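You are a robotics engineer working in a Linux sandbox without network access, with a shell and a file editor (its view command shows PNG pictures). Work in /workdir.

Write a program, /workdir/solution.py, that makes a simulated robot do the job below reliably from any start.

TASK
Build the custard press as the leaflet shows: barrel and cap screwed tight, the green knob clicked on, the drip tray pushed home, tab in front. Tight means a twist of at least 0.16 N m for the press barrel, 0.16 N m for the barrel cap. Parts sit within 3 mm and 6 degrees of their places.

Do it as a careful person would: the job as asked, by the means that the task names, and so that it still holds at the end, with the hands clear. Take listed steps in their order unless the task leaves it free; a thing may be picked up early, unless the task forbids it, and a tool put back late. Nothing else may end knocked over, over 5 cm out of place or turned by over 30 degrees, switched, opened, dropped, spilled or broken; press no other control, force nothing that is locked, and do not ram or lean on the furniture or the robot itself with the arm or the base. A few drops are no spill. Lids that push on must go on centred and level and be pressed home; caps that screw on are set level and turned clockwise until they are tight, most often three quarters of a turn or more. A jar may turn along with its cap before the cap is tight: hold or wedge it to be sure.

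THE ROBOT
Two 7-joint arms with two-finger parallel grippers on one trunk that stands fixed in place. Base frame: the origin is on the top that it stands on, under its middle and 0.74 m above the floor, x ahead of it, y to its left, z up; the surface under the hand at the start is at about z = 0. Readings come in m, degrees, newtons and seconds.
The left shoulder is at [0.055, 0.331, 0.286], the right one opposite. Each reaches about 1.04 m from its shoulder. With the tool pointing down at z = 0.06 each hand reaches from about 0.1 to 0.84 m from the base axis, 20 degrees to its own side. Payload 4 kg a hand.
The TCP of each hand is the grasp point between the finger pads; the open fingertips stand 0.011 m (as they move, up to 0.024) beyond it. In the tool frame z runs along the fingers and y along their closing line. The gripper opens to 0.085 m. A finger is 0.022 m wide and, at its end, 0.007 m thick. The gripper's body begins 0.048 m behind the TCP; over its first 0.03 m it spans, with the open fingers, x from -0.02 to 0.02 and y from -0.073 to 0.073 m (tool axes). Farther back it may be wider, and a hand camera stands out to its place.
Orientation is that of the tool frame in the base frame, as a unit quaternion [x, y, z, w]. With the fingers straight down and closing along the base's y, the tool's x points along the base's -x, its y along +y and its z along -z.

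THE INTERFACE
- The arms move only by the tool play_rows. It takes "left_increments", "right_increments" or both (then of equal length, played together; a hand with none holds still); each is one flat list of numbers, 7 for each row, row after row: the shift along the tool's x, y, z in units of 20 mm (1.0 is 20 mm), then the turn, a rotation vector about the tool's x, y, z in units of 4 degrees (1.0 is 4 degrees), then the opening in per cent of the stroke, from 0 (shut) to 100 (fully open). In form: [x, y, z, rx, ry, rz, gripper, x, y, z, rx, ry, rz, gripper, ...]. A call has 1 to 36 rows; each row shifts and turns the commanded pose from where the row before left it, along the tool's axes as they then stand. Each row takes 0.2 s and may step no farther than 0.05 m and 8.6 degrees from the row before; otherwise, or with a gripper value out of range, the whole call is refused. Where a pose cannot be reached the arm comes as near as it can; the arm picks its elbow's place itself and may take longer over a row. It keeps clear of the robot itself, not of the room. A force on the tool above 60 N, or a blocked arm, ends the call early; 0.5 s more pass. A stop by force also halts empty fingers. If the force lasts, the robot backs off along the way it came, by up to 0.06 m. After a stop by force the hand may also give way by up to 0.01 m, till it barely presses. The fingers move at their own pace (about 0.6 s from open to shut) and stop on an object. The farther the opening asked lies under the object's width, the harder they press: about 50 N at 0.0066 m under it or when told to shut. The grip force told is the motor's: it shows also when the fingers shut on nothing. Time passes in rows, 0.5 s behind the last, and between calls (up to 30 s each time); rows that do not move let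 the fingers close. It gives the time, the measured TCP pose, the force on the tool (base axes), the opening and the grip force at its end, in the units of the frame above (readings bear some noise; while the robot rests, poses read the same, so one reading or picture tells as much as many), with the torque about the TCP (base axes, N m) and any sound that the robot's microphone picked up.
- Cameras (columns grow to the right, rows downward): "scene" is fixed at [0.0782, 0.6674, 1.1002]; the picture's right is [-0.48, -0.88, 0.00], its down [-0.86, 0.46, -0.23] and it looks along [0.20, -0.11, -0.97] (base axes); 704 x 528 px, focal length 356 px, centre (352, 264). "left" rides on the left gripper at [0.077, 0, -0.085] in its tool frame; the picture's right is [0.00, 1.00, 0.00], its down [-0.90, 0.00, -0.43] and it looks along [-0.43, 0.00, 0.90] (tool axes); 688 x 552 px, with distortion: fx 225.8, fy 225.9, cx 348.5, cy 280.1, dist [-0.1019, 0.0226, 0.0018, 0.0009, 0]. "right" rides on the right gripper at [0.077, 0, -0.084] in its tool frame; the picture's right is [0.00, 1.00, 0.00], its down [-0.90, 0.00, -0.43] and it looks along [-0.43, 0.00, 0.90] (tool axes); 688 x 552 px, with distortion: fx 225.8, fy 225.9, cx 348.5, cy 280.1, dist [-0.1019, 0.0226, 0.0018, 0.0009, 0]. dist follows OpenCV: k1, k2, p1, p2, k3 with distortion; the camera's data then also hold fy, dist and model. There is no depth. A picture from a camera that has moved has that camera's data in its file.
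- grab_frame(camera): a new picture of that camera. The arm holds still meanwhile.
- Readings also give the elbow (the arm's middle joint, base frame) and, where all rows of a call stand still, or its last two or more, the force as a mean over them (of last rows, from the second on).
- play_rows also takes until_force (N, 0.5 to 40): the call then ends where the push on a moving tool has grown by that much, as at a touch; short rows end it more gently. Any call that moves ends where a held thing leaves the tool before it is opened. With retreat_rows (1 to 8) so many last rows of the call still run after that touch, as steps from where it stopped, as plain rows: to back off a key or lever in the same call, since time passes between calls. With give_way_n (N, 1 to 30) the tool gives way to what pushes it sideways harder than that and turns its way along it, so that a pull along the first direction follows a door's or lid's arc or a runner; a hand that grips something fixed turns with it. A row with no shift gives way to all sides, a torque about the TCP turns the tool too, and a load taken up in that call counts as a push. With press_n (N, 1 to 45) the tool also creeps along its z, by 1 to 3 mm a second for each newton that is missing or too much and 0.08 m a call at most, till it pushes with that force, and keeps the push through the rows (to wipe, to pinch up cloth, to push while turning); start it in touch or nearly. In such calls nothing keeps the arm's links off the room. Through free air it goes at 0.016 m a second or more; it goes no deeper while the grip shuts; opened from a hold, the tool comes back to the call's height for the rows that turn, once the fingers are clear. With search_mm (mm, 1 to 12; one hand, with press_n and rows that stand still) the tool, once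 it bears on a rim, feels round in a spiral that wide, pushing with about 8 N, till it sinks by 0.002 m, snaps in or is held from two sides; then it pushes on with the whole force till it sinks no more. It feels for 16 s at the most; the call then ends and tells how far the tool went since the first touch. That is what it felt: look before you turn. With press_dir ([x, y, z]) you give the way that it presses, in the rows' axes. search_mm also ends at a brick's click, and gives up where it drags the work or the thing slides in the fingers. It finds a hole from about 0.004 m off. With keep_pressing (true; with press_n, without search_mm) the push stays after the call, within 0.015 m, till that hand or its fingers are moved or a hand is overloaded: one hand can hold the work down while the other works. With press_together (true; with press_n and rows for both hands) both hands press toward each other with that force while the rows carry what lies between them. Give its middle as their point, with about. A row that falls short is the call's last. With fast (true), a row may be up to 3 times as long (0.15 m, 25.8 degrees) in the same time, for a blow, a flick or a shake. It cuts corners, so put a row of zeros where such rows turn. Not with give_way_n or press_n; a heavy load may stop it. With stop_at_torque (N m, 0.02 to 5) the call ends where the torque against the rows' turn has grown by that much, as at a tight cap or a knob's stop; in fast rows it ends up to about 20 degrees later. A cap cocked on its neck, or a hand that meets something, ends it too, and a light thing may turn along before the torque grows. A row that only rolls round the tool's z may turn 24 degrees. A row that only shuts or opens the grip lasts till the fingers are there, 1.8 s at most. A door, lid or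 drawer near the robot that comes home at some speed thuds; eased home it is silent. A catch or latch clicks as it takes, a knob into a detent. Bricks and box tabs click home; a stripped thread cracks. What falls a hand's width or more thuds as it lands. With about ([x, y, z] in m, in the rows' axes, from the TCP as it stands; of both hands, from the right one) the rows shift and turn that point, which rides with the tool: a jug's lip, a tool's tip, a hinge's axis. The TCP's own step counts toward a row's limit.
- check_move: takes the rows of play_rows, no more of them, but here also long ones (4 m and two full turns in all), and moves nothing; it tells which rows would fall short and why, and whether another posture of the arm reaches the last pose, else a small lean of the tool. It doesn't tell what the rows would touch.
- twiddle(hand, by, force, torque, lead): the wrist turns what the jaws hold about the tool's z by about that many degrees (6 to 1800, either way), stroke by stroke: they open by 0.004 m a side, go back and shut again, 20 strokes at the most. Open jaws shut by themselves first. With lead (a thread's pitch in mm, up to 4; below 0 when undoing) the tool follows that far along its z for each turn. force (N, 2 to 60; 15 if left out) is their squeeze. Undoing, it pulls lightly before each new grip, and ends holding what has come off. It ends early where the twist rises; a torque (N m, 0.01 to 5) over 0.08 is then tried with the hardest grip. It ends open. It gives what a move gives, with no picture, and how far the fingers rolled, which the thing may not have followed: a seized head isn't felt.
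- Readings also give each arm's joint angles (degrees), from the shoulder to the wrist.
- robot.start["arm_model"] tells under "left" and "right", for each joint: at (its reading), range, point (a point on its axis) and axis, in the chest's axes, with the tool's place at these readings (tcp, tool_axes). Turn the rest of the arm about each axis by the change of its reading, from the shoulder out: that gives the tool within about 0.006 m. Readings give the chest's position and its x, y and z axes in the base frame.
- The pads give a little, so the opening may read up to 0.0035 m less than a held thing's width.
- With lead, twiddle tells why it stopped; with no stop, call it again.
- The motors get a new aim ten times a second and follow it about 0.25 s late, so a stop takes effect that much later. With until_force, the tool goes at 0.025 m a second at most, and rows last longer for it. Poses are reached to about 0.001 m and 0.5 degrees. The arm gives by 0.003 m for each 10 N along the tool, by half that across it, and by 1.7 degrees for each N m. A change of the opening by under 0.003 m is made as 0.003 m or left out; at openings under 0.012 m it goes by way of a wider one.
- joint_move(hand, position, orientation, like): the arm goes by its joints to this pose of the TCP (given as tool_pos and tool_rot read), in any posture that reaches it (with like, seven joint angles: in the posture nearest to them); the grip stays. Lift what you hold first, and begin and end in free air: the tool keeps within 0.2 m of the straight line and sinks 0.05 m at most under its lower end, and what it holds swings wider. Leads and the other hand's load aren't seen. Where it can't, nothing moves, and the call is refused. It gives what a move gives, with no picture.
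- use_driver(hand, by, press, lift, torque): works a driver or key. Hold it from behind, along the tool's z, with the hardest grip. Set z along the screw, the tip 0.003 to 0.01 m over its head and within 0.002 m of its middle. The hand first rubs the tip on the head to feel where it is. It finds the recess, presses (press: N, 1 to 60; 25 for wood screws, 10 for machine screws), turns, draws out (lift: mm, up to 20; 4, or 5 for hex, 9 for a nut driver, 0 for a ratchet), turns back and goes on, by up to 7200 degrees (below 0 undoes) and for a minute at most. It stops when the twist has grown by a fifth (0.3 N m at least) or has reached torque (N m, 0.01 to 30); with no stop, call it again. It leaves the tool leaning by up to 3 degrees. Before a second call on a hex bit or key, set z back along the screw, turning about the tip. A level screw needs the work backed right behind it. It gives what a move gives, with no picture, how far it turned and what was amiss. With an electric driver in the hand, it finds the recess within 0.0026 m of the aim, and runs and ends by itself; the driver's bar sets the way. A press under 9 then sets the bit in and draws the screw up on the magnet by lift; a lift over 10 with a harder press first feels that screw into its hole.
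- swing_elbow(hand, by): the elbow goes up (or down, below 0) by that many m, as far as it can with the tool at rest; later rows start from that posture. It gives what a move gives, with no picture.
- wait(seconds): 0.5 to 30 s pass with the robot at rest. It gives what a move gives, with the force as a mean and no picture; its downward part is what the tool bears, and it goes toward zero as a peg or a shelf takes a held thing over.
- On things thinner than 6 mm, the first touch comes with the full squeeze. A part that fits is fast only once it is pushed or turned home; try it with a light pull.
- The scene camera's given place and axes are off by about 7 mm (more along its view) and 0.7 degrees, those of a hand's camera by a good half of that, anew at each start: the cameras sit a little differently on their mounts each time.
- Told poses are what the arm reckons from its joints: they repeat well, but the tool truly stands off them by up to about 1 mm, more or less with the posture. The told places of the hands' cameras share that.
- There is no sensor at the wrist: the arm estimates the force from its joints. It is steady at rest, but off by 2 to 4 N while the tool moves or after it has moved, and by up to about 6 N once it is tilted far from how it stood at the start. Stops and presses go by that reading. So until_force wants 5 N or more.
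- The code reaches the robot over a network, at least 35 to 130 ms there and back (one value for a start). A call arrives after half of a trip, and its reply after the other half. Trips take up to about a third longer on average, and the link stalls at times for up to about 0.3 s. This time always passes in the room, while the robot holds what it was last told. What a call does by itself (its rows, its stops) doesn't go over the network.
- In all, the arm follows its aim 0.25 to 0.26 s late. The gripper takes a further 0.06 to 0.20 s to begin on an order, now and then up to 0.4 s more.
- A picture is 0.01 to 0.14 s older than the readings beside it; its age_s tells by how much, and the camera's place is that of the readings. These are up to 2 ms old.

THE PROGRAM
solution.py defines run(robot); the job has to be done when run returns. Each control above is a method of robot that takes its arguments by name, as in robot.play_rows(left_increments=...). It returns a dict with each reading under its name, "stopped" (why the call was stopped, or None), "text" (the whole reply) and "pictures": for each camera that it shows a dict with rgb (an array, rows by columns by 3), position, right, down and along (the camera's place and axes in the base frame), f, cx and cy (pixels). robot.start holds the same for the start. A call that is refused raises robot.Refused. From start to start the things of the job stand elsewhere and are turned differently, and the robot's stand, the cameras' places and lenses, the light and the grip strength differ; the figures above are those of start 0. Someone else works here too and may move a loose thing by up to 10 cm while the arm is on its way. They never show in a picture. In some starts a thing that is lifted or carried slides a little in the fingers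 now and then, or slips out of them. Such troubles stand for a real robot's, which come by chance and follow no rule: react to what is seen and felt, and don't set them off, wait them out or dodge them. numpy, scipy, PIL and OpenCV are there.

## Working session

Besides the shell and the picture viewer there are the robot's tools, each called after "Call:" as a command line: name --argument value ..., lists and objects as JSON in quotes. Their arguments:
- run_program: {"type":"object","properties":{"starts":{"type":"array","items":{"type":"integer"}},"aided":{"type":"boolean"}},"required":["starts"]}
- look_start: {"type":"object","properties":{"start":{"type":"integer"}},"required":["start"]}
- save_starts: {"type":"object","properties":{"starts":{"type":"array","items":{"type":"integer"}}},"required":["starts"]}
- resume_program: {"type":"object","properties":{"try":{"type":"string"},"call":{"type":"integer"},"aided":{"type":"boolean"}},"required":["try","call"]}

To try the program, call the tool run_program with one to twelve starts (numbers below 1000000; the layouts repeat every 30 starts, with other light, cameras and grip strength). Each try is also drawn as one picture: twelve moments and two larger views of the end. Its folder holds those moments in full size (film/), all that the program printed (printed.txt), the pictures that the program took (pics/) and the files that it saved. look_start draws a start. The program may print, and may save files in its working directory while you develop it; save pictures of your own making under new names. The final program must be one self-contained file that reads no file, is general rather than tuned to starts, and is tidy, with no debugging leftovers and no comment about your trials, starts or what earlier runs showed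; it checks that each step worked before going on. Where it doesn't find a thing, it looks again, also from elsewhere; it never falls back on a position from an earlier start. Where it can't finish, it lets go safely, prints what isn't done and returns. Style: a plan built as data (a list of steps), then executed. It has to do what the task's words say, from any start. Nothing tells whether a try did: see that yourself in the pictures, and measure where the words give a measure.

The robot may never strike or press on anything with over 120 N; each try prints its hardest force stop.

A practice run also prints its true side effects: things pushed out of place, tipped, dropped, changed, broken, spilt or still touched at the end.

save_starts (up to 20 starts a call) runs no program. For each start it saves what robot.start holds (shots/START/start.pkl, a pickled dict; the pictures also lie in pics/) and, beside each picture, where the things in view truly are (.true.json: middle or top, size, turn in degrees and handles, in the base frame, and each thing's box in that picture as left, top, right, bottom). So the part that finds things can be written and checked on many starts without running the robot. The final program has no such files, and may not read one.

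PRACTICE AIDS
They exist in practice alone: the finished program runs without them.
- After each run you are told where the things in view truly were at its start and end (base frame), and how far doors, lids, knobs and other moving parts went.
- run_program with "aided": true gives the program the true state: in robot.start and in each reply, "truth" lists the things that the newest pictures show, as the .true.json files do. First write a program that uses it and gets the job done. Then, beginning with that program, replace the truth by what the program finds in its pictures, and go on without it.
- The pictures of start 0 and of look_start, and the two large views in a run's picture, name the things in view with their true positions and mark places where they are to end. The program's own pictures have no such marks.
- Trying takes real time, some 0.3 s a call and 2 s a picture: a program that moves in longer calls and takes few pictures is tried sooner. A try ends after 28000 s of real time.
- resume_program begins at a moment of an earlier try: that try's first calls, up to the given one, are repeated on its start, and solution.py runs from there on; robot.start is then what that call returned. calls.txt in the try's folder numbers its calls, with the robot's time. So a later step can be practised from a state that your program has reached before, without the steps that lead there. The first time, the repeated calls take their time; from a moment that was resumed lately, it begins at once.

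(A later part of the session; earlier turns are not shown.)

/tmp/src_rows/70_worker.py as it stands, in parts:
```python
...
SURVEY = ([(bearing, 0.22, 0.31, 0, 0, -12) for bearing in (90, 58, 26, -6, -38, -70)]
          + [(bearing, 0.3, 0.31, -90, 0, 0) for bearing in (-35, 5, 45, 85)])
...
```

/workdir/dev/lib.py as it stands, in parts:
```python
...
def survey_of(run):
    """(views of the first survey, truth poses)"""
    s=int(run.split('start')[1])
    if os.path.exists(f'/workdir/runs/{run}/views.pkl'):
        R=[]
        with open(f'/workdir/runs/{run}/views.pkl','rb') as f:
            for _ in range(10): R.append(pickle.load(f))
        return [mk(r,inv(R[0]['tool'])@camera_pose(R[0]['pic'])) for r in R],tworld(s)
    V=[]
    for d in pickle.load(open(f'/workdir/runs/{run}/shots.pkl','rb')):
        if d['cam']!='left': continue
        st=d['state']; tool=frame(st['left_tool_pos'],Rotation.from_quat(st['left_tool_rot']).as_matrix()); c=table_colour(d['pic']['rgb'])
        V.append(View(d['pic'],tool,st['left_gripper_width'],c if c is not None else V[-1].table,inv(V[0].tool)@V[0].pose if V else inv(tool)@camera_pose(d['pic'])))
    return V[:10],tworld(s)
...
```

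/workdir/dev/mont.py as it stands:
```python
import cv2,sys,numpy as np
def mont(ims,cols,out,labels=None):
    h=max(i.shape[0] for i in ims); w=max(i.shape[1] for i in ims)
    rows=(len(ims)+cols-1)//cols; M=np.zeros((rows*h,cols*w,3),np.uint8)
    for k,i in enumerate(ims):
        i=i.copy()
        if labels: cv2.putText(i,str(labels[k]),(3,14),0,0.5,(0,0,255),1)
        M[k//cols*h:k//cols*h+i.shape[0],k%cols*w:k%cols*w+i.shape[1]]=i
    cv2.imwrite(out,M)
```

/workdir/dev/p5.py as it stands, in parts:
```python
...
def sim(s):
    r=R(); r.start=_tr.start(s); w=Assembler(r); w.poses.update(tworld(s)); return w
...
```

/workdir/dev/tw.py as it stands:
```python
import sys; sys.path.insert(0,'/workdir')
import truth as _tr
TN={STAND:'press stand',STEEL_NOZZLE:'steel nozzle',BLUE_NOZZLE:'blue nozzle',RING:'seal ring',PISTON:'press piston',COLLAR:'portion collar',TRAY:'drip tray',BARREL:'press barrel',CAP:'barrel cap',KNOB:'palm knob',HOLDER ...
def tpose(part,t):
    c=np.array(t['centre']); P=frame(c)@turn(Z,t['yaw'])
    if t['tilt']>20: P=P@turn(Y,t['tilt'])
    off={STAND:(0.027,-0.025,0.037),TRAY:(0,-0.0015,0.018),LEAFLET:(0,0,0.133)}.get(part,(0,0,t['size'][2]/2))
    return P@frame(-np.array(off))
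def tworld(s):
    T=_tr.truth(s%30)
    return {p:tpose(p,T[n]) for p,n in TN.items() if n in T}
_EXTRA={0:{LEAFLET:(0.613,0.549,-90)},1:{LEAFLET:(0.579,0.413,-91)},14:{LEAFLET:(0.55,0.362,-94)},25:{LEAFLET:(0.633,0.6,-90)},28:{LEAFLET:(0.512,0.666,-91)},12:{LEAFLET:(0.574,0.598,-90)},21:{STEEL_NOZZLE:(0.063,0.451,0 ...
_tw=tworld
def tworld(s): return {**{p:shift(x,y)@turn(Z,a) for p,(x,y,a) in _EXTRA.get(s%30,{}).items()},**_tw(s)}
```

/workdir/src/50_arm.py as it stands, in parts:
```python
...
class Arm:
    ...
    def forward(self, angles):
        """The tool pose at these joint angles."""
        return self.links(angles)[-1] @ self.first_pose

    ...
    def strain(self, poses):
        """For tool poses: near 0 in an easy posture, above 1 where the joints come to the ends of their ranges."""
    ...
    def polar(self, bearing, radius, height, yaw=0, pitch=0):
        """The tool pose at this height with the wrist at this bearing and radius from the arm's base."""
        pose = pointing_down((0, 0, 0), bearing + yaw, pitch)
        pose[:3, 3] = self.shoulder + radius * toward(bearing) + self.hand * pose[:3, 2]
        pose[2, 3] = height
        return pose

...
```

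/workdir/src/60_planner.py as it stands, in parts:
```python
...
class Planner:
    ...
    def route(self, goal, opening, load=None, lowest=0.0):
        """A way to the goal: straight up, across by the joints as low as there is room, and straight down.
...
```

```bash
cd /workdir && cat src/40_vision.py
```

```text
# ----------------------------------------------------------------------------
# Seeing. Solids are pairs of a shape and its pose.
# ----------------------------------------------------------------------------

# Ranges of log(red / green), log(blue / green) and log(brightness), each less the table's.
COLOURS = {
    "table": ((-0.06, 0.045), (-0.08, 0.04), (-1.3, 0.5)),
    "cream": ((0.12, 0.24), (-0.2, 0.05), (-0.7, 1)),
    "paper": ((0.12, 0.2), (0.02, 0.1), (-0.3, 1)),
    "grey": ((0.035, 0.26), (-0.02, 0.22), (-1.2, 1)),
    "black": ((-0.05, 0.3), (0.0, 0.3), (-4, -0.3)),
    "wood": ((0.25, 0.5), (-0.45, -0.12), (-1.3, 0.4)),
    "red": ((0.6, 4), (-0.36, 0.15), (-2, 1)),
    "orange": ((0.45, 1.6), (-3, -0.3), (-1.5, 1)),
    "green": ((-3, -0.2), (-3, -0.15), (-2, 1)),
    "blue": ((-3, -0.05), (0.3, 3), (-2, 1)),
}
SEEN = 1
BIT = {"any": SEEN, **{name: 2 << i for i, name in enumerate(COLOURS)}}
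BALL = unit([p for p in itertools.product((-1, 0, 1), repeat=3) if any(p)])

# How far a fit may shift (m) and turn (degrees) a thing, along and about three axes.
RESTING = (0.02, 0.02, 0, 0, 0, 10)
LEVEL = (0.004, 0.004, 0.004, 0, 0, 6)
GRIPPED = (0, 0.001, 0, 0, 0, 0.5)
CREEPING = (0.0002, 0.0002, 0.0002, 0, 0.2, 0.1)
SLIDING = (0.003, 0.0005, 0.003, 0.2, 4, 0.2)
MOUNT_PLAY = (0.004, 0.004, 0.006, 0.5, 0.5, 0.5)
FREELY = {"play": (0.004, 0.004, 0.004, 6, 6, 6), "reaches": (6, 4, 3, 2, 1.5, 1.5)}

Sighting = namedtuple("Sighting", "quality pose mount")


def best(sightings):
    return max(sightings, key=lambda sighting: sighting.quality, default=Sighting(0, None, None))


def foremost(scored, count):
    """Of pairs of a score and an item, the items with the highest scores."""
    return [item for _, item in sorted(scored, key=lambda pair: -pair[0])[:count]]


def table_colour(rgb):
    """The median of the pale green pixels, or None if there are few."""
    pixels = rgb[::4, ::4].reshape(-1, 3) + 4.0
    red, blue = (np.log(pixels[:, i] / pixels[:, 1]) for i in (0, 2))
    green = (red + blue < -0.13) & (red > -0.35) & (red < -0.03) & (blue > -0.35) & (pixels[:, 1] > 70)
    return np.median(pixels[green], 0) if green.mean() > 0.04 else None


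def camera_pose(picture):
    axes = Rotation.from_matrix(np.transpose([picture[key] for key in ("right", "down", "along")]))
    return frame(picture["position"], axes.as_matrix())


class View:
    """One picture of the hand camera: where things fall in it, its colours and its edges."""

    def __init__(self, picture, tool, width, table, mount):
        self.tool, self.width = tool, width
        self.focal, self.centre = np.array([picture["f"], picture["fy"]]), np.array([picture["cx"], picture["cy"]])
        self.rgb, self.distortion, self.table = picture["rgb"], picture["dist"], table
        self.gain = 150 / table[1]
        self.correct(mount)

    def correct(self, mount):
        """Take the camera to sit at this pose in the tool's frame."""
        self.pose = self.tool @ mount
        self.labels = self.colours() * self.uncovered()

    @property
    def eye(self):
        return self.pose[:3, 3]

    def project(self, points):
        x, y, z = np.moveaxis(carry(inv(self.pose), points), -1, 0)
        x, y = (np.clip(c / np.maximum(z, 1e-4), -4, 4) for c in (x, y))
        k1, k2, p1, p2, k3 = self.distortion
        r2 = x * x + y * y
        scale = 1 + r2 * (k1 + r2 * (k2 + r2 * k3)) + 2 * (p1 * y + p2 * x)
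        return np.stack([x * scale + p2 * r2, y * scale + p1 * r2], -1) * self.focal + self.centre

    def shows(self, points):
        """The colour bits at these points; 0 outside the picture and behind the hand."""
        return sample(self.labels, self.project(points))

    def colours(self):
        logs = np.log((cv2.GaussianBlur(np.float32(self.rgb), (0, 0), 0.7) + 4) / np.float32(self.table))
        features = np.dstack([logs[..., 0] - logs[..., 1], logs[..., 2] - logs[..., 1], logs.mean(2)])
        labels, cross = np.full(features.shape[:2], SEEN, np.uint16), cv2.getStructuringElement(cv2.MORPH_CROSS, (3, 3))
        for name, ranges in COLOURS.items():
            grow = cv2.erode if name == "table" else cv2.dilate
            labels[grow(cv2.inRange(features, *np.transpose(ranges)), cross) > 0] |= BIT[name]
        return labels

    def uncovered(self):
        mask = np.zeros(self.rgb.shape[:2], np.uint8)
        mask[4:-4, 4:-4] = 1
        for x, y, z, radius in np.vstack(hand_spheres(self.width)):
            if x < 0.03 and z > -0.09:
                self.blank(mask, carry(self.tool, [x, y, z] + BALL * (radius * (1.3 if z < -0.03 else 1) + 1.5 * MM)))
        return mask

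    def blank(self, layer, points):
        """Clear the layer within the outline of these points."""
        pixels = self.project(points[carry(inv(self.pose), points)[:, 2] > 0.005])
        if len(pixels):
            cv2.fillConvexPoly(layer, cv2.convexHull(np.round(pixels).astype(np.int32)), 0)

    @cached_property
    def grain(self):
        """For each pixel, how clearly an edge runs near it, and the doubled angle of its normal."""
        red, green, blue = cv2.split(cv2.GaussianBlur(self.rgb * np.float32(self.gain), (0, 0), 0.8))
        tensor = 0
        for layer in ((red + green + blue) / 3, 1.5 * (red - green), 1.5 * (blue - green)):
            gx, gy = (cv2.Sobel(layer, cv2.CV_32F, *order, scale=1 / 8) for order in ((1, 0), (0, 1)))
            tensor = tensor + np.dstack([gx * gx - gy * gy, 2 * gx * gy, gx * gx + gy * gy])
        tensor = cv2.GaussianBlur(tensor, (0, 0), 0.8)
        return np.float16(tensor[..., :2] / (tensor[..., 2:] + 25))

    def agreement(self, pixels, normals):
        """For each set of pixels, how well edges with these normals run through them."""
        doubled = np.c_[normals[:, 0] ** 2 - normals[:, 1] ** 2, 2 * normals[:, 0] * normals[:, 1]]
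        return np.tensordot(np.float64(sample(self.grain, pixels)), doubled, 2)

    def open_to(self, points, solids):
        """Which of the points are in the picture and not hidden."""
        keep = self.shows(points) > 0
        for shape, pose in solids:
            keep[keep] = ~shape.hides(carry(inv(pose), points[keep]), carry(inv(pose), self.eye))
        return keep

    def marks(self, shape, pose, solids=(), spacing=3.0):
        """The shape's visible edge points, their pixels and the edges' normals in the picture."""
        eye = carry(inv(pose), self.eye)
        points, tangents = shape.marks(eye, max(spacing * norm(eye - shape.middle) / self.focal[0], shape.radius / 30))
        keep = self.open_to(carry(pose, points), [(shape, pose), *solids])
        points, ahead = carry(pose, points[keep]), carry(pose, points[keep] + 0.1 * MM * tangents[keep])
        pixels = self.project(points)
        return points, pixels, unit(self.project(ahead) - pixels)[:, ::-1] * [1, -1]

    def edges(self, pixels, normals, reach):
        """How far along each normal the likeliest edge lies (pixels), and how clear it is (0 to 1)."""
        steps = np.arange(-reach - 1, reach + 1.01, 0.25)
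        places, along = pixels[:, None] + steps[:, None] * normals[:, None], normals[:, None, ::-1] * [1, -1]
        image = np.float32(self.rgb)
        left, middle, right = (cv2.remap(image, np.float32(places + k * along), None, cv2.INTER_CUBIC)
                               for k in (-1, 0, 1))
        profile = (left + middle + right) / 3
        slope = self.gain * norm(profile[:, 4:] - profile[:, :-4], axis=-1)
        before, here, after = slope[:, :-2], slope[:, 1:-1], slope[:, 2:]
        merit = np.where((here > before) & (here >= after), here * np.exp(-(steps[3:-3] / reach) ** 2), 0)
        peak = np.arange(len(pixels)), merit.argmax(1)
        fine = 0.125 * (before - after)[peak] / np.minimum((before + after - 2 * here)[peak], -1e-6)
        across = self.gain * norm((left - right)[:, 3:-3][peak], axis=-1) / 2
        clear = np.clip((here[peak] - 1.5 * across - 3) / 10, 0, 1) * (merit[peak] > 0)
        return steps[3:-3][peak[1]] + np.clip(fine, -0.25, 0.25), clear


def sample(layer, pixels):
    cols, rows = (np.clip(pixels[..., i] + 0.5, 0, layer.shape[1 - i] - 1).astype(int) for i in (0, 1))
    return layer[rows, cols]


def levers(points, pulls, pivot):
    """How pixel offsets with these gradients grow with a shift and a turn in the pivot's axes."""
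    return np.c_[pulls @ pivot[:3, :3], np.radians(np.cross(points - pivot[:3, 3], pulls) @ pivot[:3, :3])]


def crowded(pixels, normals):
    """Which edge points have another edge running close beside them."""
    apart = pixels[None] - pixels[:, None]
    across = np.abs((apart * normals[:, None]).sum(-1))
    return ((across > 0.7) & (norm(apart, axis=-1) < 3.2) & (np.abs(normals @ normals.T) > 0.93)).any(1)


def fit(part, pose, views, solids=(), play=RESTING, axes=np.eye(3), reaches=(4, 3, 2, 1.5, 1.5), mount_play=0):
    """Move the part within its play till its edges lie on those of the pictures.

    With mount_play the camera's place on the hand is fitted too.
    """
    spread, state = np.r_[play, np.broadcast_to(mount_play, 6)], np.zeros(12)
    pivot, start = frame(carry(pose, part.shape.middle), axes), pose
    cameras, views = [view.pose for view in views], [copy.copy(view) for view in views]
    for reach in reaches:
        table = [np.zeros((0, 15))]
        for view in views:
            points, pixels, normals = view.marks(part.shape, pose, solids)
            if len(points):
                pulls = np.transpose([((view.project(points + 0.1 * MM * axis) - pixels) * normals).sum(1)
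                                      for axis in (X, Y, Z)]) / (0.1 * MM)
                slopes = np.c_[levers(points, pulls, pivot), -levers(points, pulls, view.pose)] * spread
                table.append(np.c_[slopes, *view.edges(pixels, normals, reach), 1 - 0.8 * crowded(pixels, normals)])
        table, step = np.vstack(table), np.zeros(12)
        slopes, (offsets, clear, alone) = table[:, :12], table[:, 12:].T
        for _ in range(6):
            weighted = slopes.T * clear * alone / (1 + ((offsets - slopes @ step) / (0.3 * reach)) ** 2) ** 2
            step = np.linalg.solve(weighted @ slopes + np.eye(12), weighted @ offsets - state)
        state = state + step
        pose = pivot @ nudge((state * spread)[:6]) @ inv(pivot) @ start
        for view, camera in zip(views, cameras):
            view.pose = camera @ nudge((state * spread)[6:])
    found = (clear * alone) @ np.exp(-(offsets - slopes @ step) ** 2) / (alone.sum() + 8)
    return Sighting(found * painted(part, pose, views, solids) ** 0.5, pose, inv(views[0].tool) @ views[0].pose)


class Tracing:
    """The edges of a shape just as one picture shows them. It stands in for the shape in later fits."""

    def __init__(self, shape, pose, view):
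        points, pixels, normals = view.marks(shape, pose, spacing=2)
        offsets, clear = view.edges(pixels, normals, 2.5)
        across, along = (ways @ view.pose[:3, :2].T for ways in (normals, normals[:, ::-1] * [1, -1]))
        points = points + across * (offsets * carry(inv(view.pose), points)[:, 2] / view.focal[0])[:, None]
        self.points, self.tangents = carry(inv(pose), points[clear > 0.4]), along[clear > 0.4] @ pose[:3, :3]
        self.middle, self.radius = shape.middle, shape.radius

    def marks(self, eye, spacing):
        return self.points, self.tangents

    def hides(self, points, eye):
        return np.zeros(len(points), bool)


def follow_in_hand(part, holds, view, solids):
    """A sighting of a held part that has had these poses in the tool's frame and may have slid since."""
    def sight(start, play, reaches):
        return fit(part, view.tool @ start, [view], solids, play, view.tool[:3, :3], reaches)

    stayed = best(sight(held, CREEPING, (2.5, 1.5, 1.5)) for held in holds)
    if stayed.quality > 0.7 or not len(part.shape.points):
        return stayed
    points, tangents = (carry(holds[-1], part.shape.points + k * part.shape.tangents)[::2] for k in (0, 0.1 * MM))
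    shifts = MM * np.array([(x, 0, z) for x in np.arange(-8.4, 8.5, 0.7) for z in np.arange(-7, 11, 0.7)])
    starts = []
    for pitch in np.arange(-24, 25, 1.5):
        swivel = shift(z=0.012) @ turn(Y, pitch) @ shift(z=-0.012)
        here, ahead = (view.project(carry(view.tool @ swivel, p)) for p in (points, tangents))
        pixels = view.project(carry(view.tool, carry(swivel, points) + shifts[:, None]))
        scores = view.agreement(pixels, unit(ahead - here)[:, ::-1] * [1, -1]) / len(points)
        scores -= 0.002 * abs(pitch) + 5 * norm(shifts, axis=1)
        starts.append((scores.max(), frame(shifts[scores.argmax()]) @ swivel @ holds[-1]))
    slid = best(sight(start, SLIDING, (3, 2, 1.5, 1.5)) for start in foremost(starts, 4))
    return slid if slid.quality > max(0.42, stayed.quality + 0.22) else stayed


def painted(part, pose, views, solids):
    """The share of the part, as far as it is in sight, that has its colour."""
    points = carry(pose, part.paint)
    labels = np.concatenate([view.shows(points[view.open_to(points, solids)]) for view in views])
    return (labels & BIT[part.colour] > 0).sum() / (len(labels) + 1)


def fit_near(part, poses, views, solids=(), **options):
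    """The best fit from those of the poses, or of small level shifts of them, whose edges agree best."""
    span = max(13.5, 80 * part.shape.radius)
    shifts = np.array(list(itertools.product(np.arange(-span, span + 1, 1.5) * MM, repeat=2)))
    starts = []
    for pose in poses:
        total = np.zeros(len(shifts))
        for view in views:
            points, pixels, normals = view.marks(part.shape, pose, solids, spacing=5)
            moves = np.array([view.project(points + MM * axis) - pixels for axis in (X, Y)]) / MM
            total += view.agreement(pixels + np.tensordot(shifts, moves, 1), normals)
        starts.append((total.max(), shift(*shifts[total.argmax()]) @ pose))
    return best(fit(part, start, views, solids, **options) for start in foremost(starts, 3))


def leaning(part, pose):
    """The pose tilted in various ways, with the part's lowest point as high as it was."""
    middle, floor = frame(carry(pose, part.shape.middle)), carry(pose, part.shape.skin)[:, 2].min()
    for way, tilt in itertools.product(range(0, 360, 30), (8, 16, 25)):
        tilted = middle @ turn(toward(way), tilt) @ inv(middle) @ pose
        yield shift(z=floor - carry(tilted, part.shape.skin)[:, 2].min()) @ tilted


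def supported(part, pose, solids):
    """Whether the table or a flat top of one of the solids is right under the part."""
    points = carry(pose, part.shape.skin)
    lowest = points[points[:, 2] < points[:, 2].min() + 2 * MM]
    gaps = [shape.distance(carry(inv(place), lowest)).min() for shape, place in solids if len(shape.boxes)]
    return lowest[0, 2] < 0.005 or any(abs(gap) < 0.004 for gap in gaps)


def overlaps(part, pose, solids):
    """Whether the part would reach well into one of the solids."""
    points = carry(pose, part.shape.skin)
    return any(shape.distance(carry(inv(place), points)).min() < -3 * MM for shape, place in solids)


def fringe(part, pose):
    """Points on the table a little outside the part's footprint."""
    if part is LEAFLET:
        return carry(pose, LEAFLET_FRONT)
    points = carry(pose, part.shape.skin)
    ways = np.array([toward(a) for a in range(5, 360, 20)])
    corners = (points[(points @ ways.T).argmax(0)] + 0.012 * ways) * [1, 1, 0]
    return np.vstack([corners, (corners + np.roll(corners, 1, 0)) / 2])


class Field:
    """A grid over a stretch of the table, with what some views show at its cells, level by level."""

    CELL, LEVEL, MARGIN = 0.004, 0.008, 60

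    def __init__(self, views, low, high):
        self.views = views
        xs, ys = (np.arange(a, b, self.CELL) for a, b in zip(low, high))
        self.ground = np.stack(np.meshgrid(xs, ys, [0.0], indexing="ij"), -1)[:, :, 0]
        self.labels, self.shares = {}, {}

    def at(self, level):
        if level not in self.labels:
            self.labels[level] = np.array([view.shows(self.ground + level * self.LEVEL * Z) for view in self.views])
        return self.labels[level]

    @cached_property
    def table(self):
        """The cells within the outline of the table."""
        green = np.uint8((self.at(0) & BIT["table"]).any(0))
        mask, cells = np.zeros_like(green), cv2.findNonZero(cv2.morphologyEx(green, cv2.MORPH_OPEN, np.ones((7, 7))))
        return (mask if cells is None else cv2.fillConvexPoly(mask, cv2.convexHull(cells), 1)) > 0

    def share(self, colour, level):
        """How well the views agree on this colour; for the table, one view that shows it is enough."""
        if (colour, level) not in self.shares:
            hits = (self.at(level) & BIT[colour] > 0).sum(0)
            share = hits > 0 if colour == "table" else (hits / ((self.at(level) > 0).sum(0) + 0.2)) ** 2
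            self.shares[colour, level] = np.pad(np.uint8(255 * share), self.MARGIN)
        return self.shares[colour, level]

    def match(self, colour, points):
        """For each cell, how well the points have this colour if their origin stands there."""
        total = np.zeros(self.ground.shape[:2], np.uint16)
        for i, j, level in np.round(points / [self.CELL, self.CELL, self.LEVEL]).astype(int):
            i, j = (min(max(k + self.MARGIN, 0), 2 * self.MARGIN) for k in (i, j))
            total += self.share(colour, level)[i:i + total.shape[0], j:j + total.shape[1]]
        return total / np.float32(255 * len(points))

    def room(self, solids):
        """For each cell, how far it lies from the footprints of the solids."""
        free = np.ones(self.ground.shape[:2], np.uint8)
        for shape, pose in solids:
            points = carry(pose, shape.skin)
            cells = (points[points[:, 2] < 0.05] - self.ground[0, 0])[:, 1::-1] / self.CELL
            if len(cells):
                cv2.fillConvexPoly(free, cv2.convexHull(np.round(cells).astype(np.int32)), 0)
        return cv2.distanceTransform(free, cv2.DIST_L2, 5) * self.CELL

    def guesses(self, part, rest, solids):
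        """For each likely place of a part that rests like this, the poses that suit its colour there."""
        steps = 1 if part.round and abs(rest[2, 2]) > 0.99 else int(min(90, part.shape.radius * 800))
        poses = [turn(Z, yaw) @ rest for yaw in np.linspace(0, 360, steps, False)]
        scores = np.array([self.match(part.colour, carry(pose, part.paint))
                           * (0.1 + self.match("table", fringe(part, pose)) ** 2) for pose in poses], np.float16)
        inland = cv2.erode(np.uint8(self.table), np.ones((7, 7))) > 0
        peaks = np.float32(scores.max(0) * np.where(inland | (part is LEAFLET), 1, 0.2))
        size = int(0.6 * part.shape.radius / self.CELL) * 2 + 1
        tops = (peaks == cv2.dilate(peaks, np.ones((size, size)))) & (peaks > 0.015)
        if carry(rest, part.shape.skin)[:, 2].min() < 0.005:
            tops &= self.room(solids) > min(0.5 * part.shape.radius, 0.016)
        spots = []
        for spot in self.ground[tops][np.argsort(-peaks[tops])][:30]:
            near = norm(self.ground - spot, axis=-1) < 0.3 * part.shape.radius
            cells, local = self.ground[near], scores[:, near]
            places = [frame(cells[row.argmax()]) @ pose for pose, row in zip(poses, local)
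                      if row.max() >= 0.7 * local.max()]
            if supported(part, places[0], solids) and all(norm(spot - other) > 0.01 for other in spots):
                spots.append(spot)
                yield places

    def best_views(self, part, pose, solids, count=3):
        """The views that show most of the part, and largest."""
        points = carry(pose, part.paint)
        merits = [view.open_to(points, solids).mean() ** 2 / norm(view.eye - points.mean(0)) for view in self.views]
        return foremost([pair for pair in zip(merits, self.views) if pair[0] > 0.3 * max(merits)], count)

    def search(self, part, rest, solids, count=7):
        """Sightings of a part that rests like this."""
        return [fit_near(part, poses, views, solids)
                for poses in itertools.islice(self.guesses(part, rest, solids), count)
                if (views := self.best_views(part, poses[0], solids))]


class Clutter:
    """Whatever stands on the table beside the known solids, and all that lies beyond its edge."""

    TOPS = np.array([12, 24, 36, 50, 66, 85, 110, 140, 180, 230, 290]) * MM
    MARGIN = 0.008

    def __init__(self, field, solids):
        self.corner, layers = field.ground[0, 0, :2], []
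        for view in field.views:
            known = np.ones(view.labels.shape, np.uint8)
            for shape, pose in solids:
                view.blank(known, carry(pose, shape.skin))
            layers.append(view.labels * (cv2.erode(known, np.ones((7, 7))) | (view.labels & BIT["table"] > 0)))
        standing, distances = field.table.copy(), []
        for bottom in np.r_[0.002, self.TOPS[:-1]]:
            points = field.ground[standing] + bottom * Z
            labels = np.array([sample(layer, view.project(points)) for view, layer in zip(field.views, layers)])
            standing[standing] = ~(labels & BIT["table"]).any(0) & ((labels > 0).sum(0) >= 2)
            standing = cv2.morphologyEx(np.uint8(standing), cv2.MORPH_OPEN, np.ones((3, 3))) > 0
            taken = standing | ~field.table & (bottom < 0.03)
            distances.append(np.minimum(cv2.distanceTransform(np.uint8(~taken), cv2.DIST_L2, 5), 100) * field.CELL)
        self.distances = np.dstack(distances)

    def depth(self, centres, radii):
        """How deep each set of spheres comes into the clutter's margin."""
        i, j = (np.clip((centres[..., k] - self.corner[k]) / Field.CELL + 0.5, 0, self.distances.shape[k] - 1).astype(int)
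                for k in (0, 1))
        gaps = np.hypot(self.distances[i, j], np.maximum(centres[..., 2:] - self.TOPS, 0)).min(-1)
        return np.maximum(radii + self.MARGIN - gaps, 0).max(-1)
```

```bash
cd /workdir && cat dev/p5.py dev/p6.py dev/trace.py dev/ed.py; diff dev/src_ctx8_rows/70_worker.py src/70_worker.py; diff dev/src_ctx8_rows/50_arm.py src/50_arm.py | head -150
```

```text
exec(open('/workdir/dev/lib.py').read())
class R: pass
def sim(s):
    r=R(); r.start=_tr.start(s); w=Assembler(r); w.poses.update(tworld(s)); return w
if __name__=='__main__':
  for s in range(30):
    w=sim(s); out=[]
    for st in PLAN[:3]: w.poses[st.part]=w.place(st.seat)
    st=PLAN[3]
    if HOLDER not in w.poses: w.poses[HOLDER]=shift(z=-0.043)@w.poses[RING]
    for name,pose in (('peg',w.poses[RING]),('top',w.poses[HOLDER]@shift(0.05,0,0.0352)),('table',w.poses[HOLDER]@shift(0.0,0.08,0))):
        t=w.planner.transfer(RING,pose,w.goal(st))
        if not t: out.append(name+' NONE'); continue
        deep=shift(z=-0.0023)@t.grip.pose
        c,_=w.planner.placing(RING,deep,0.011,w.goal(st),tight=True)
        out.append('%s %.1f g%.1f lean %.0f then %.1f'%(name,t.cost,t.grip.cost,angle(t.pick[:3,2],-Z),c))
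    print(s,' | '.join(out),flush=True)
exec(open('/workdir/dev/p5.py').read().split("if __name__")[0])
w=sim(25); a=w.arm
rng=np.random.default_rng(0); errs=[];t=time.time(); n=0
for i in range(3000):
    lean=rng.choice([0,15,30,60,85]); T=shift(*(a.shoulder[:2]+rng.uniform(0.1,0.75)*toward(rng.uniform(-80,110))[:2]),rng.uniform(0.03,0.35))@turn(Z,rng.uniform(0,360))@turn(Y,lean)@turn(Z,rng.choice([0,90,180,270]))@turn(X,180)
    s=a.strain(T)
    if s<1:
        p=a.posture(T); q=a.solve(T,p); F=a.forward(q); errs.append((lean,norm((F-T)[:3,3])*1000,norm(rotation_between(F,T)),np.abs(q-p).max(),s,*q))
E=np.array(errs); print(len(E),time.time()-t)
for lean in (0,15,30,60,85):
    e=E[E[:,0]==lean]; print(lean,len(e),'pos',np.percentile(e[:,1],[50,99,100]),'rot',e[:,2].max().round(2),'dq',np.percentile(e[:,3],[50,90,100]),'min',e[:,5:].min(0),'max',e[:,5:].max(0))
print(E[np.argsort(-E[:,1])[:5]])
# dev tracing: wraps methods, logs to log.txt, dumps view meta
import resource, os, time, pickle, functools
np.set_printoptions(precision=1, suppress=True, linewidth=200)
cv2.setNumThreads(1)
_J = open('joints.txt', 'w', buffering=1); _F = open('log.txt', 'w', buffering=1); _S = dict(n=0, d=0, w=None, pics=0, last=None)
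def _log(*a):
    w = _S['w']; print('[%d p%d %.0fs c%.0f]' % (_S['n'], _S['pics'], w.link.readings['time'] if w else 0, time.process_time()), ' ' * _S['d'], *a, file=_F)
def _rel(T):
    w = _S['w']; U = inv(w.poses[STAND]) @ T if STAND in w.poses else T
    return '%s tilt %.1f' % (U[:3, 3] * 1000, angle(U[:3, 2], Z))
def _ab(p, T): return '%s tilt %.1f yaw %.0f' % (T[:3, 3] * 1000, angle(T[:3, 2], Z), heading(T[:3, 0]))
def _wrap(cls, name, after=None, before=None, quiet=False):
    f = getattr(cls, name)
    @functools.wraps(f)
    def g(self, *a, **k):
        if isinstance(self, Worker): _S['w'] = self
        tag = ' '.join(x.name if isinstance(x, Part) else x.part.name if hasattr(x, 'way') else '' for x in a).strip()
        pre = before(self, *a, **k) if before else None
        if not quiet: _log(name, tag); _S['d'] += 1
        try: r = f(self, *a, **k)
        except Trouble as e:
            if not quiet or after: _log('!!', name, e)
            raise
        finally:
            if not quiet: _S['d'] -= 1
        if after:
            t = after(self, r, pre, *a, **k)
            if t: _log(name, tag, '->', t)
        return r
    setattr(cls, name, g)
_call = Link.call
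def _counted(self, control, **k):
    _S['n'] += 1; r = _call(self, control, **k)
    if control != 'grab_frame':
        print(_S['n'], control, np.round(r['left_joint angles']).astype(int), np.array(r['left_tool_pos']) * 1000, 'w %.1f' % (r['left_gripper_width'] * 1000), 'F', np.array(r['left_ft_force']), np.round(r['right_joint angles']).astype(int) if _S['n'] < 4 else '', file=_J)
        t = [l for l in r['text'].split('\n') if l and not l.startswith(('left_', 'right_', 'chest', 'time', 'left joints', 'hardest press', 'stops so far'))]
        if t: _log('  .', control, {a: b for a, b in k.items() if 'incr' not in a and a != 'press_dir'}, t, 'F', np.array(r['left_ft_force']))
    return r
Link.call = _counted
_fit = fit
_FITS = []
def fit(part, *a, **k):
    r = _fit(part, *a, **k); _FITS.append((part, r)); del _FITS[:-60]; return r
_meta = open('views.pkl', 'wb')
def _look(s, v, pre):
    _S['pics'] += 1
    pickle.dump(dict(n=_S['n'], pic={**s.link.readings['pictures']['left'], 'rgb': cv2.imencode('.png', v.rgb)[1]}, tool=v.tool, width=v.width, table=v.table, mount=s.mount,
                     poses={p.name: T for p, T in s.poses.items()}, seated=[p.name for p in s.seated], load=s.load and (s.load[0].name, s.load[1]), truth=s.link.readings.get('truth')), _meta); _meta.flush()
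_wrap(Worker, 'look', _look, quiet=True)
for n in ('take_stock', 'survey', 'find', 'refresh'): _wrap(Worker, n)
for n in ('assemble', 'pick', 'set_down', 'push_home', 'centre_ring', 'screw_tight', 'click_on', 'recover', 'press_from_above'): _wrap(Assembler, n)
_wrap(Worker, 'calibrate', lambda s, r, p, st, v: 'q %.2f mount %s %s stand %s' % (st.quality, s.mount[:3, 3] * 1000, rotation_between(inv(s.arm.pose) @ camera_pose(s.link.readings['pictures']['left']), s.mount) * 10, _ab(STAND, st.pose)), quiet=True)
_wrap(Worker, 'sightings', lambda s, r, p, part, f: ' | '.join('%.2f %s' % (x.quality, _ab(part, x.pose)) for x in r[:2]) + ' next ' + str([round(float(x.quality), 2) for x in r[2:5]]), quiet=True)
_wrap(Worker, 'locate', lambda s, r, p, part, *a: '%s %s' % (r, _ab(part, s.poses[part]) if r else ''), quiet=True)
_wrap(Worker, 'confirm', lambda s, r, p, part, v, **k: '%s q %.2f moved %s' % (r, max(_FITS[-1][1].quality, 0), (s.poses[part] - p)[:2, 3] * 1000) if not r or _FITS[-1][1].quality < 0.5 or norm((s.poses[part] - p)[:2, 3]) > 0.0009 else None, lambda s, part, v, **k: s.poses[part], quiet=True)
_TN = {'stand':'press stand','piston':'press piston','collar':'portion collar','barrel':'press barrel','knob':'palm knob'}
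def _true(part):
    t = _S['w'].link.readings.get('truth') or []
    t = t.get('things', []) if isinstance(t, dict) else t
    return next((x for x in t if x['name'] == _TN.get(part.name, part.name)), None)
def _insp(s, r, p, v):
    part = s.load[0]; T = s.load[1]; t = _true(part)
    d = '%s p%.1f' % ((carry(T, part.shape.middle) - carry(p, part.shape.middle)) * 1000, rotation_between(np.eye(4), T @ inv(p))[1])
    err = '' if not t else 'ERR %s tilt %s' % ((carry(T, part.shape.middle) - carry(inv(v.tool), t['centre'])) * 1000, t['tilt'])
    return 'q %s took %s at %s %s' % (' '.join('%.2f' % x[1].quality for x in _FITS[1:3]), d, _rel(v.tool @ T), err)
def _pre(s, v): _FITS.clear(); return s.load[1]
_wrap(Assembler, 'inspect', _insp, _pre, quiet=True)
_wrap(Assembler, 'grasp', lambda s, r, p, part, t: 'cost %.1f lean %.0f/%.0f w %.1f held %s' % (t.cost, angle(t.pick[:3, 2], -Z), angle(t.grip.pose[:3, 2], -Z), s.arm.width * 1000, s.load[1][:3, 3] * 1000), quiet=True)
_wrap(Assembler, 'insert', lambda s, r, p, st: _rel(s.arm.pose @ s.load[1]))
_wrap(Arm, 'press', lambda s, r, p, *a, **k: _rel(s.pose @ _S['w'].load[1]) if _S['w'].load else None, quiet=True)
_chk = Assembler.check
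def _check(s, step):
    try: _chk(s, step)
    finally: _log('check', step.part.name, *['q %.2f %s' % (x.quality, _rel(x.pose)) for _, x in _FITS[-2:]], 'MB', resource.getrusage(0).ru_maxrss // 1024)
Assembler.check = _check
def sub(p,*pairs):
    p='/workdir/'+p; s=open(p).read()
    for a,b in zip(pairs[::2],pairs[1::2]):
        assert s.count(a)==1,(p,a,s.count(a)); s=s.replace(a,b)
    open(p,'w').write(s)
def cut(p,a,b,new):
    p='/workdir/'+p; s=open(p).read(); assert s.count(a)==1,(a,s.count(a)); i=s.index(a); j=s.index(b,i) if b else len(s); open(p,'w').write(s[:i]+new+s[j:])
V,A,PL,W,PN,PT,TR='src/40_vision.py','src/50_arm.py','src/60_planner.py','src/70_worker.py','src/80_plan.py','src/30_parts.py','dev/trace.py'
5,7c5,7
< # Arm poses (see Arm.polar) from which the camera takes in all that the arm can reach.
< SURVEY = ([(bearing, 0.22, 0.31, 0, 0, -12) for bearing in (90, 58, 26, -6, -38, -70)]
<           + [(bearing, 0.3, 0.31, -90, 0, 0) for bearing in (-35, 5, 45, 85)])
---
> # Tool poses (see Arm.polar) from which the camera takes in all that the arm can reach.
> SURVEY = ([(bearing, 0.22, 0.31, 0, -12) for bearing in (90, 58, 26, -6, -38, -70)]
>           + [(bearing, 0.3, 0.31, -90, 0) for bearing in (-35, 5, 45, 85)])
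9c9,11
< RIGHT_ARM_PARKING = [(bearing, 0.19, 0.36, 90, 0, 0) for bearing in (50, 150)]
---
> 
> # Joint angles that draw the right hand in and then put it behind its own shoulder.
> RIGHT_ARM_PARKING = [(50, -17, 0, 111, 0, 86, 90), (89, -24, -35, 110, -13, 90, 119)]
57,63c59,64
<         far = norm(goal[:3, 3] - self.arm.aim[:3, 3]) > 0.05
<         opening = max(self.arm.opening, self.arm.width)
<         self.move(self.planner.route(self.arm.aim, goal, opening, self.load, 0.17 if far and not self.load else 0))
<         if self.arm.raise_elbow():
<             self.move([goal], step=0.005)
<         if not self.load and self.planner.clearance(goal, opening) > 0.035:
<             self.arm.untwist()
---
>         lowest = 0.17 if not self.load and norm((goal - self.arm.aim)[:3, 3]) > 0.05 else 0
>         top, angles = self.planner.route(goal, max(self.arm.opening, self.arm.width), self.load, lowest)
>         self.move([top])
>         if not self.arm.travel(angles):
>             raise Trouble(self.link.readings["stopped"])
>         self.move([goal])
84,88c85,87
<         other.opening = 0.0
<         for values in RIGHT_ARM_PARKING:
<             raised = shift(z=0.36 - other.aim[2, 3]) @ other.aim
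<             if not other.follow(other.swing(raised, other.unpolar(values))):
<                 raise Trouble("the right arm did not get out of the way")
---
>         other.set_opening(0.0)
>         if not all(other.travel(np.array(angles)) for angles in RIGHT_ARM_PARKING):
>             raise Trouble("the right arm did not get out of the way")
103c102
<             self.go(self.arm.unpolar(values))
---
>             self.go(self.arm.polar(*values))
604c603
<         poses = [self.arm.unpolar((bearing, 0.25, 0.38, 0, 0, 0)) for bearing in (-40, 85)]
---
>         poses = [self.arm.polar(bearing, 0.25, 0.38) for bearing in (-40, 85)]
32,38c32,38
<         model = link.readings["arm_model"][name]
<         joints = np.array(model["point"]) + link.readings["chest position"]
<         self.shoulder = np.r_[joints[0, :2], joints[1, 2]]
<         self.upper, self.fore = norm(joints[3] - joints[1]), norm(joints[5] - joints[3])
<         self.hand = norm(np.array(model["tcp"]) - model["point"][5])
<         self.aim = self.pose
<         self.opening = self.width
---
>         model, chest = link.readings["arm_model"][name], np.array(link.readings["chest position"])
>         self.points, self.axes, self.ranges = model["point"] + chest, np.array(model["axis"]), np.array(model["range"])
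>         self.first_angles, self.first_pose = model["at"], frame(model["tcp"] + chest, np.transpose(model["tool_axes"]))
>         base, shoulder, _, elbow, _, wrist, _ = self.points
>         self.shoulder = np.r_[base[:2], shoulder[2]]
>         self.upper, self.fore, self.hand = norm(np.diff([shoulder, elbow, wrist, self.first_pose[:3, 3]], axis=0), axis=1)
>         self.aim, self.opening = self.pose, self.width
50a51,74
>     # Reach
> 
>     def links(self, angles):
>         """How far each link has moved since the start at these joint angles, from the shoulder out."""
>         moves = (frame(point) @ turn(axis, change) @ frame(-point)
>                  for point, axis, change in zip(self.points, self.axes, angles - self.first_angles))
>         return np.array(list(itertools.accumulate(moves, np.matmul)))
> 
>     def forward(self, angles):
>         """The tool pose at these joint angles."""
>         return self.links(angles)[-1] @ self.first_pose
> 
>     def solve(self, pose, angles):
>         """The joint angles for this tool pose that lie nearest to the given ones."""
>         for _ in range(12):
>             links = self.links(angles)
>             tool = links[-1] @ self.first_pose
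>             axes, points = (np.einsum("nij,nj->ni", links[:, :3, :3], ways) for ways in (self.axes, self.points))
>             slopes = np.c_[np.cross(axes, tool[:3, 3] - points - links[:, :3, 3]), self.hand * axes]
>             error = np.r_[(pose - tool)[:3, 3], self.hand * np.radians(tool[:3, :3] @ rotation_between(tool, pose))]
>             step = np.degrees(slopes @ np.linalg.solve(slopes.T @ slopes + 1e-4 * np.eye(6), error))
>             angles = np.clip(angles + step / max(1, norm(step) / 20), *(0.99 * self.ranges.T))
>         return angles
> 
60,61c84,85
<     def strain(self, poses):
<         """For tool poses: near 0 in an easy posture, above 1 beyond the joints' ranges."""
---
>     def posture(self, poses):
>         """Roughly the joint angles for tool poses with the elbow up, joint by joint."""
63,84c87,105
<         span = norm(wrist - self.shoulder, axis=-1)
<         forearm, tool = unit(wrist - elbow), poses[..., :3, 2]
<         side = unit(np.cross(wrist - self.shoulder, Z))
<         hinge = unit(np.cross(tool, forearm) + 0.3 * side)
<         bend, swivel, roll = (np.degrees(np.arccos(np.clip((a * b).sum(-1), -1, 1)))
<                               for a, b in ((forearm, tool), (hinge, side), (hinge, poses[..., :3, 1])))
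<         out = wrist[..., :2] - self.shoulder[:2]
<         bearing = np.abs(np.degrees(np.arctan2(out[..., 1], out[..., 0])))
<         return np.max([(0.29 - span) / 0.036, (span - 0.66) / 0.058, (0.22 - norm(out, axis=-1)) / 0.06,
<                        (bearing - 100) / 35, (bend - 95) / 17, (30 - bend) / 35, (swivel - 40) / 50,
<                        (roll - 90) / 62, 0 * span], axis=0)
< 
<     def polar(self, pose):
<         """A tool pose as the wrist's bearing, radius and height and the tool's yaw and leans."""
<         wrist = self.bones(pose)[1] - self.shoulder
<         yaw, roll, pitch = Rotation.from_matrix((pose @ turn(X, 180))[:3, :3]).as_euler("ZXY", True)
<         bearing = heading(wrist)
<         return np.array([bearing, norm(wrist[:2]), pose[2, 3], wrap(yaw - bearing), roll, pitch])
< 
<     def unpolar(self, values):
<         bearing, radius, height, yaw, roll, pitch = values
<         pose = turn(Z, yaw + bearing) @ turn(X, roll) @ turn(Y, pitch) @ turn(X, 180)
---
>         upper, fore, tool = elbow - self.shoulder, unit(wrist - elbow), poses[..., :3, 2]
>         side = unit(np.cross(Z, wrist - self.shoulder))
>         hinge = unit(np.cross(fore, tool) + 0.3 * side)
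>         return np.array([swept(side, Y, Z), swept(Z, upper, side), 0 * side[..., 0], swept(upper, fore, side),
>                          swept(side, hinge, fore), swept(fore, tool, hinge), swept(hinge, -poses[..., :3, 1], tool)])
> 
>     def strain(self, poses):
>         """For tool poses: near 0 in an easy posture, above 1 where the joints come to the ends of their ranges."""
>         bearing, _, _, _, swivel, bend, roll = np.abs(self.posture(poses))
>         out = self.bones(poses)[1] - self.shoulder
>         radius = norm(out[..., :2], axis=-1)
>         nearest = np.hypot(radius, np.maximum(out[..., 2], 0))
>         return np.max([(0.29 - nearest) / 0.036, (norm(out, axis=-1) - 0.66) / 0.058, (0.22 - radius) / 0.06,
>                        (bearing - 100) / 35, (bend - 95) / 17, (30 - bend) / 35, (swivel - 40) / 70,
>                        (roll - 90) / 62, 0 * radius], axis=0)
> 
>     def polar(self, bearing, radius, height, yaw=0, pitch=0):
>         """The tool pose at this height with the wrist at this bearing and radius from the arm's base."""
>         pose = pointing_down((0, 0, 0), bearing + yaw, pitch)
89,94c110
<     def swing(self, start, goal, count=12):
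<         """Poses from start to goal that go round the arm's base and unwind the wrist."""
<         first = self.polar(start)
<         wound = self.reading("joint angles")[[4, 6]].sum() * (-1 if self.name == "left" else 1)
<         first[3] = wound + wrap(first[3] - wound)
<         return [self.unpolar(v) for v in np.linspace(first, self.polar(goal), count)]
---
>     # Moving
125c141,157
<         """Move through the poses; tells whether the tool got to the last one.
---
>         """Move through the poses; tells whether the tool got to the last one."""
>         return self.arrived(path[-1], self.play(self.rows(path, step, spin), **options))
> 
>     def travel(self, goal):
>         """Turn the joints evenly to these angles, in short stages; tells whether they got there."""
>         start = self.reading("joint angles")
>         for angles in np.linspace(start, goal, int(np.abs(goal - start)[:6].max() / 40) + 2)[1:]:
>             pose = self.forward(angles)
>             try:
>                 reply = self.link.call("joint_move", hand=self.name, position=pose[:3, 3].tolist(), like=angles.tolist(),
>                                        orientation=Rotation.from_matrix(pose[:3, :3]).as_quat().tolist())
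>                 self.arrived(pose, not reply["stopped"])
>             except self.link.robot.Refused:
>                 self.follow([pose])
>             if self.link.readings["stopped"]:
>                 return False
>         return True
127,150c159,164
<         The commanded pose is not told, so its reckoning is drawn toward the measured one.
<         """
<         done = self.play(self.rows(path, step, spin), **options)
<         pose, goal = self.pose, path[-1]
<         there = norm(pose[:3, 3] - goal[:3, 3]) < 0.005 and norm(rotation_between(pose, goal)) < 2
<         self.aim = between(goal, pose, 0.35) if done and there else pose
<         return done and there
< 
<     def raise_elbow(self):
<         """Bring the elbow back up if it has drifted aside; tells whether it had."""
<         drifted = self.bones(self.pose)[0][2] - self.reading("elbow")[2] > 0.025
<         if drifted:
<             self.link.call("swing_elbow", hand=self.name, by=0.4)
<             self.aim = self.pose
<         return drifted
< 
<     def untwist(self):
<         """Turn the upper arm back if it has wound round its own axis. This needs free air."""
<         joints, (bearing, _, _, yaw, _, _) = self.reading("joint angles"), self.polar(self.aim)
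<         if abs(joints[2]) > 55:
<             with contextlib.suppress(self.link.robot.Refused):
<                 self.link.call("joint_move", hand=self.name, position=self.aim[:3, 3].tolist(),
<                                orientation=Rotation.from_matrix(self.aim[:3, :3]).as_quat().tolist(),
<                                like=np.array([-bearing, 10, 0, joints[3], 0, joints[5], -yaw]).tolist())
---
>     def arrived(self, goal, done):
>         """Whether the tool is at the goal. The commanded pose is not told, so it is drawn toward the measured one."""
>         pose = self.pose
>         there = done and norm(pose[:3, 3] - goal[:3, 3]) < 0.005 and norm(rotation_between(pose, goal)) < 2
>         self.aim = between(goal, pose, 0.35) if there else pose
```

```bash
cd /workdir && cat dev/lib.py && cat > dev/p7.py <<'E'
exec(open('/workdir/dev/p5.py').read().split("if __name__")[0])
w=sim(25); a=w.arm
def put(q):
    T=a.forward(q); w.link.readings.update({'left_joint angles':q,'left_tool_pos':T[:3,3],'left_tool_rot':Rotation.from_matrix(T[:3,:3]).as_quat()}); a.aim=T
for v in SURVEY+[(-40,0.25,0.38),(85,0.25,0.38)]:
    g=a.polar(*v); t=time.time(); top,q=w.planner.route(g,0.085,None,0.17); print(v,top[:3,3].round(3),q.round(0),(a.forward(q)-g)[:3,3].round(4),'%.2f s'%(time.time()-t), a.strain(g).round(2)); put(q)
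E
python dev/p7.py
```

```text
import sys,pickle,glob,time,os; sys.path.insert(0,'/workdir/dev'); os.environ['OMP_NUM_THREADS']=os.environ['OPENBLAS_NUM_THREADS']='1'
from mont import mont
for f in sorted(glob.glob('/workdir/src/[1-8]*.py')): exec(compile(open(f).read(),f,'exec'))
exec(open('/workdir/dev/tw.py').read())
cv2.setNumThreads(1)
np.set_printoptions(precision=1,suppress=True,linewidth=170)
BYNAME={p.name:p for p in TN}
def records(run):
    out=[]
    with open(f'/workdir/runs/{run}/views.pkl','rb') as f:
        while True:
            try: out.append(pickle.load(f))
            except (EOFError,pickle.UnpicklingError): break
    if norm(out[0]['mount'][:3,3])<0.02:
        Ms=[inv(r['tool'])@camera_pose(r['pic']) for r in out[:14]]; M=Ms[0]@nudge(np.mean([np.r_[(inv(Ms[0])@m)[:3,3],rotation_between(Ms[0],m)] for m in Ms],0))
        for r in out: r['mount']=M@r['mount']
    return out
def mk(r,mount=None):
    v=View({**r['pic'],'rgb':cv2.imdecode(r['pic']['rgb'],1)},r['tool'],r['width'],r['table'],r['mount'] if mount is None else mount)
    v.poses={BYNAME[n]:T for n,T in r['poses'].items()}; v.load=r['load'] and (BYNAME[r['load'][0]],r['load'][1]); v.n=r['n']; v.seated=r['seated']
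    return v
def load(run,idx=None):
    R=records(run); m=R[-1]['mount']
    return [mk(R[i],m) for i in (range(len(R)) if idx is None else idx)]
def ab(T): return '%s tilt %.1f yaw %.0f' % (T[:3, 3] * 1000, angle(T[:3, 2], Z), heading(T[:3, 0]))
PAL=dict(table=(60,90,60),cream=(230,220,150),grey=(170,170,190),paper=(255,255,255),black=(40,40,90),wood=(150,100,50),red=(255,0,0),orange=(255,150,0),green=(0,255,0),blue=(0,80,255))
def labimg(v):
    im=np.zeros(v.rgb.shape,np.uint8); im[v.labels>0]=(120,0,120)
    for n,c in PAL.items(): im[v.labels&BIT[n]>0]=c[::-1]
    im[v.labels==0]=v.rgb[v.labels==0][:,::-1]//2+20
    return im
def overlay(v,items,zoom=1,crop=None,solids=()):
    lo,hi=np.array([0,0]),np.array(v.rgb.shape[1::-1]); U=[np.zeros((0,2))]
    for p,T in items: U.append(v.marks(p.shape,T,[(q.shape,W) for q,W in items if q is not p]+list(solids))[1])
    U=np.vstack(U)
    if isinstance(crop,tuple): lo,hi=np.array(crop[:2]),np.array(crop[2:])
    elif crop and len(U): lo=np.maximum(U.min(0)-crop,0).astype(int); hi=(U.max(0)+crop).astype(int)
    im=cv2.resize(v.rgb[lo[1]:hi[1],lo[0]:hi[0],::-1],None,fx=zoom,fy=zoom,interpolation=cv2.INTER_CUBIC)
    for u in (U-lo+0.5)*zoom-0.5: cv2.circle(im,tuple(np.round(u).astype(int)),1 if zoom>1 else 0,(255,0,255),-1)
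    return im
def known(v): return list(v.poses.items())+([(v.load[0],v.tool@v.load[1])] if v.load else [])
def survey_of(run):
    """(views of the first survey, truth poses)"""
    s=int(run.split('start')[1])
    if os.path.exists(f'/workdir/runs/{run}/views.pkl'):
        R=[]
        with open(f'/workdir/runs/{run}/views.pkl','rb') as f:
            for _ in range(10): R.append(pickle.load(f))
        return [mk(r,inv(R[0]['tool'])@camera_pose(R[0]['pic'])) for r in R],tworld(s)
    V=[]
    for d in pickle.load(open(f'/workdir/runs/{run}/shots.pkl','rb')):
        if d['cam']!='left': continue
        st=d['state']; tool=frame(st['left_tool_pos'],Rotation.from_quat(st['left_tool_rot']).as_matrix()); c=table_colour(d['pic']['rgb'])
        V.append(View(d['pic'],tool,st['left_gripper_width'],c if c is not None else V[-1].table,inv(V[0].tool)@V[0].pose if V else inv(tool)@camera_pose(d['pic'])))
    return V[:10],tworld(s)
class FakeArm: shoulder=np.array([0.06,0.33,0.286])
def offline(W=None):
    w=Assembler.__new__(Assembler); w.arm=FakeArm; w.poses,w.seated,w.lost,w.guides={},{},{},{}; w.planner=Planner(w.arm,w.poses); w.load=None; w.mount=np.eye(4); return w
(90, 0.22, 0.31, 0, -12) [0.2 0.7 0.4] [-90. -11.   0. 117.  -0.  62.   0.] [0. 0. 0.] 0.11 s 0.0
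(58, 0.22, 0.31, 0, -12) [0.1 0.6 0.3] [-58. -11.   0. 117.  -0.  62.   0.] [-0. -0. -0.] 0.02 s 0.0
(26, 0.22, 0.31, 0, -12) [0.2 0.6 0.3] [-26. -11.   0. 117.  -0.  62.   0.] [ 0. -0.  0.] 0.02 s 0.0
(-6, 0.22, 0.31, 0, -12) [0.3 0.5 0.3] [  6. -11.   0. 117.  -0.  62.   0.] [-0.  0. -0.] 0.02 s 0.0
(-38, 0.22, 0.31, 0, -12) [0.3 0.3 0.3] [ 38. -11.   0. 117.  -0.  62.   0.] [-0. -0.  0.] 0.02 s 0.0
(-70, 0.22, 0.31, 0, -12) [0.3 0.2 0.3] [ 70. -11.   0. 117.  -0.  62.   0.] [ 0. -0.  0.] 0.02 s 0.0
(-35, 0.3, 0.31, -90, 0) [0.2 0.1 0.3] [ 35.  -0.   0. 106.   0.  74.  90.] [-0.  0.  0.] 0.02 s 0.0
(5, 0.3, 0.31, -90, 0) [0.3 0.2 0.3] [ -5.  -0.   0. 106.   0.  74.  90.] [ 0. -0. -0.] 0.02 s 0.0
(45, 0.3, 0.31, -90, 0) [0.4 0.4 0.3] [-45.  -0.   0. 106.   0.  74.  90.] [-0.  0. -0.] 0.02 s 0.0
(85, 0.3, 0.31, -90, 0) [0.3 0.5 0.3] [-85.  -0.   0. 106.   0.  74.  90.] [ 0.  0. -0.] 0.02 s 0.0
(-40, 0.25, 0.38) [0.1 0.6 0.3] [ 40.  -9.   0. 101.   0.  88.   0.] [ 0.  0. -0.] 0.03 s 0.0
(85, 0.25, 0.38) [0.3 0.2 0.4] [-85.  -9.   0. 101.   0.  88.   0.] [ 0. -0.  0.] 0.02 s 0.0
```

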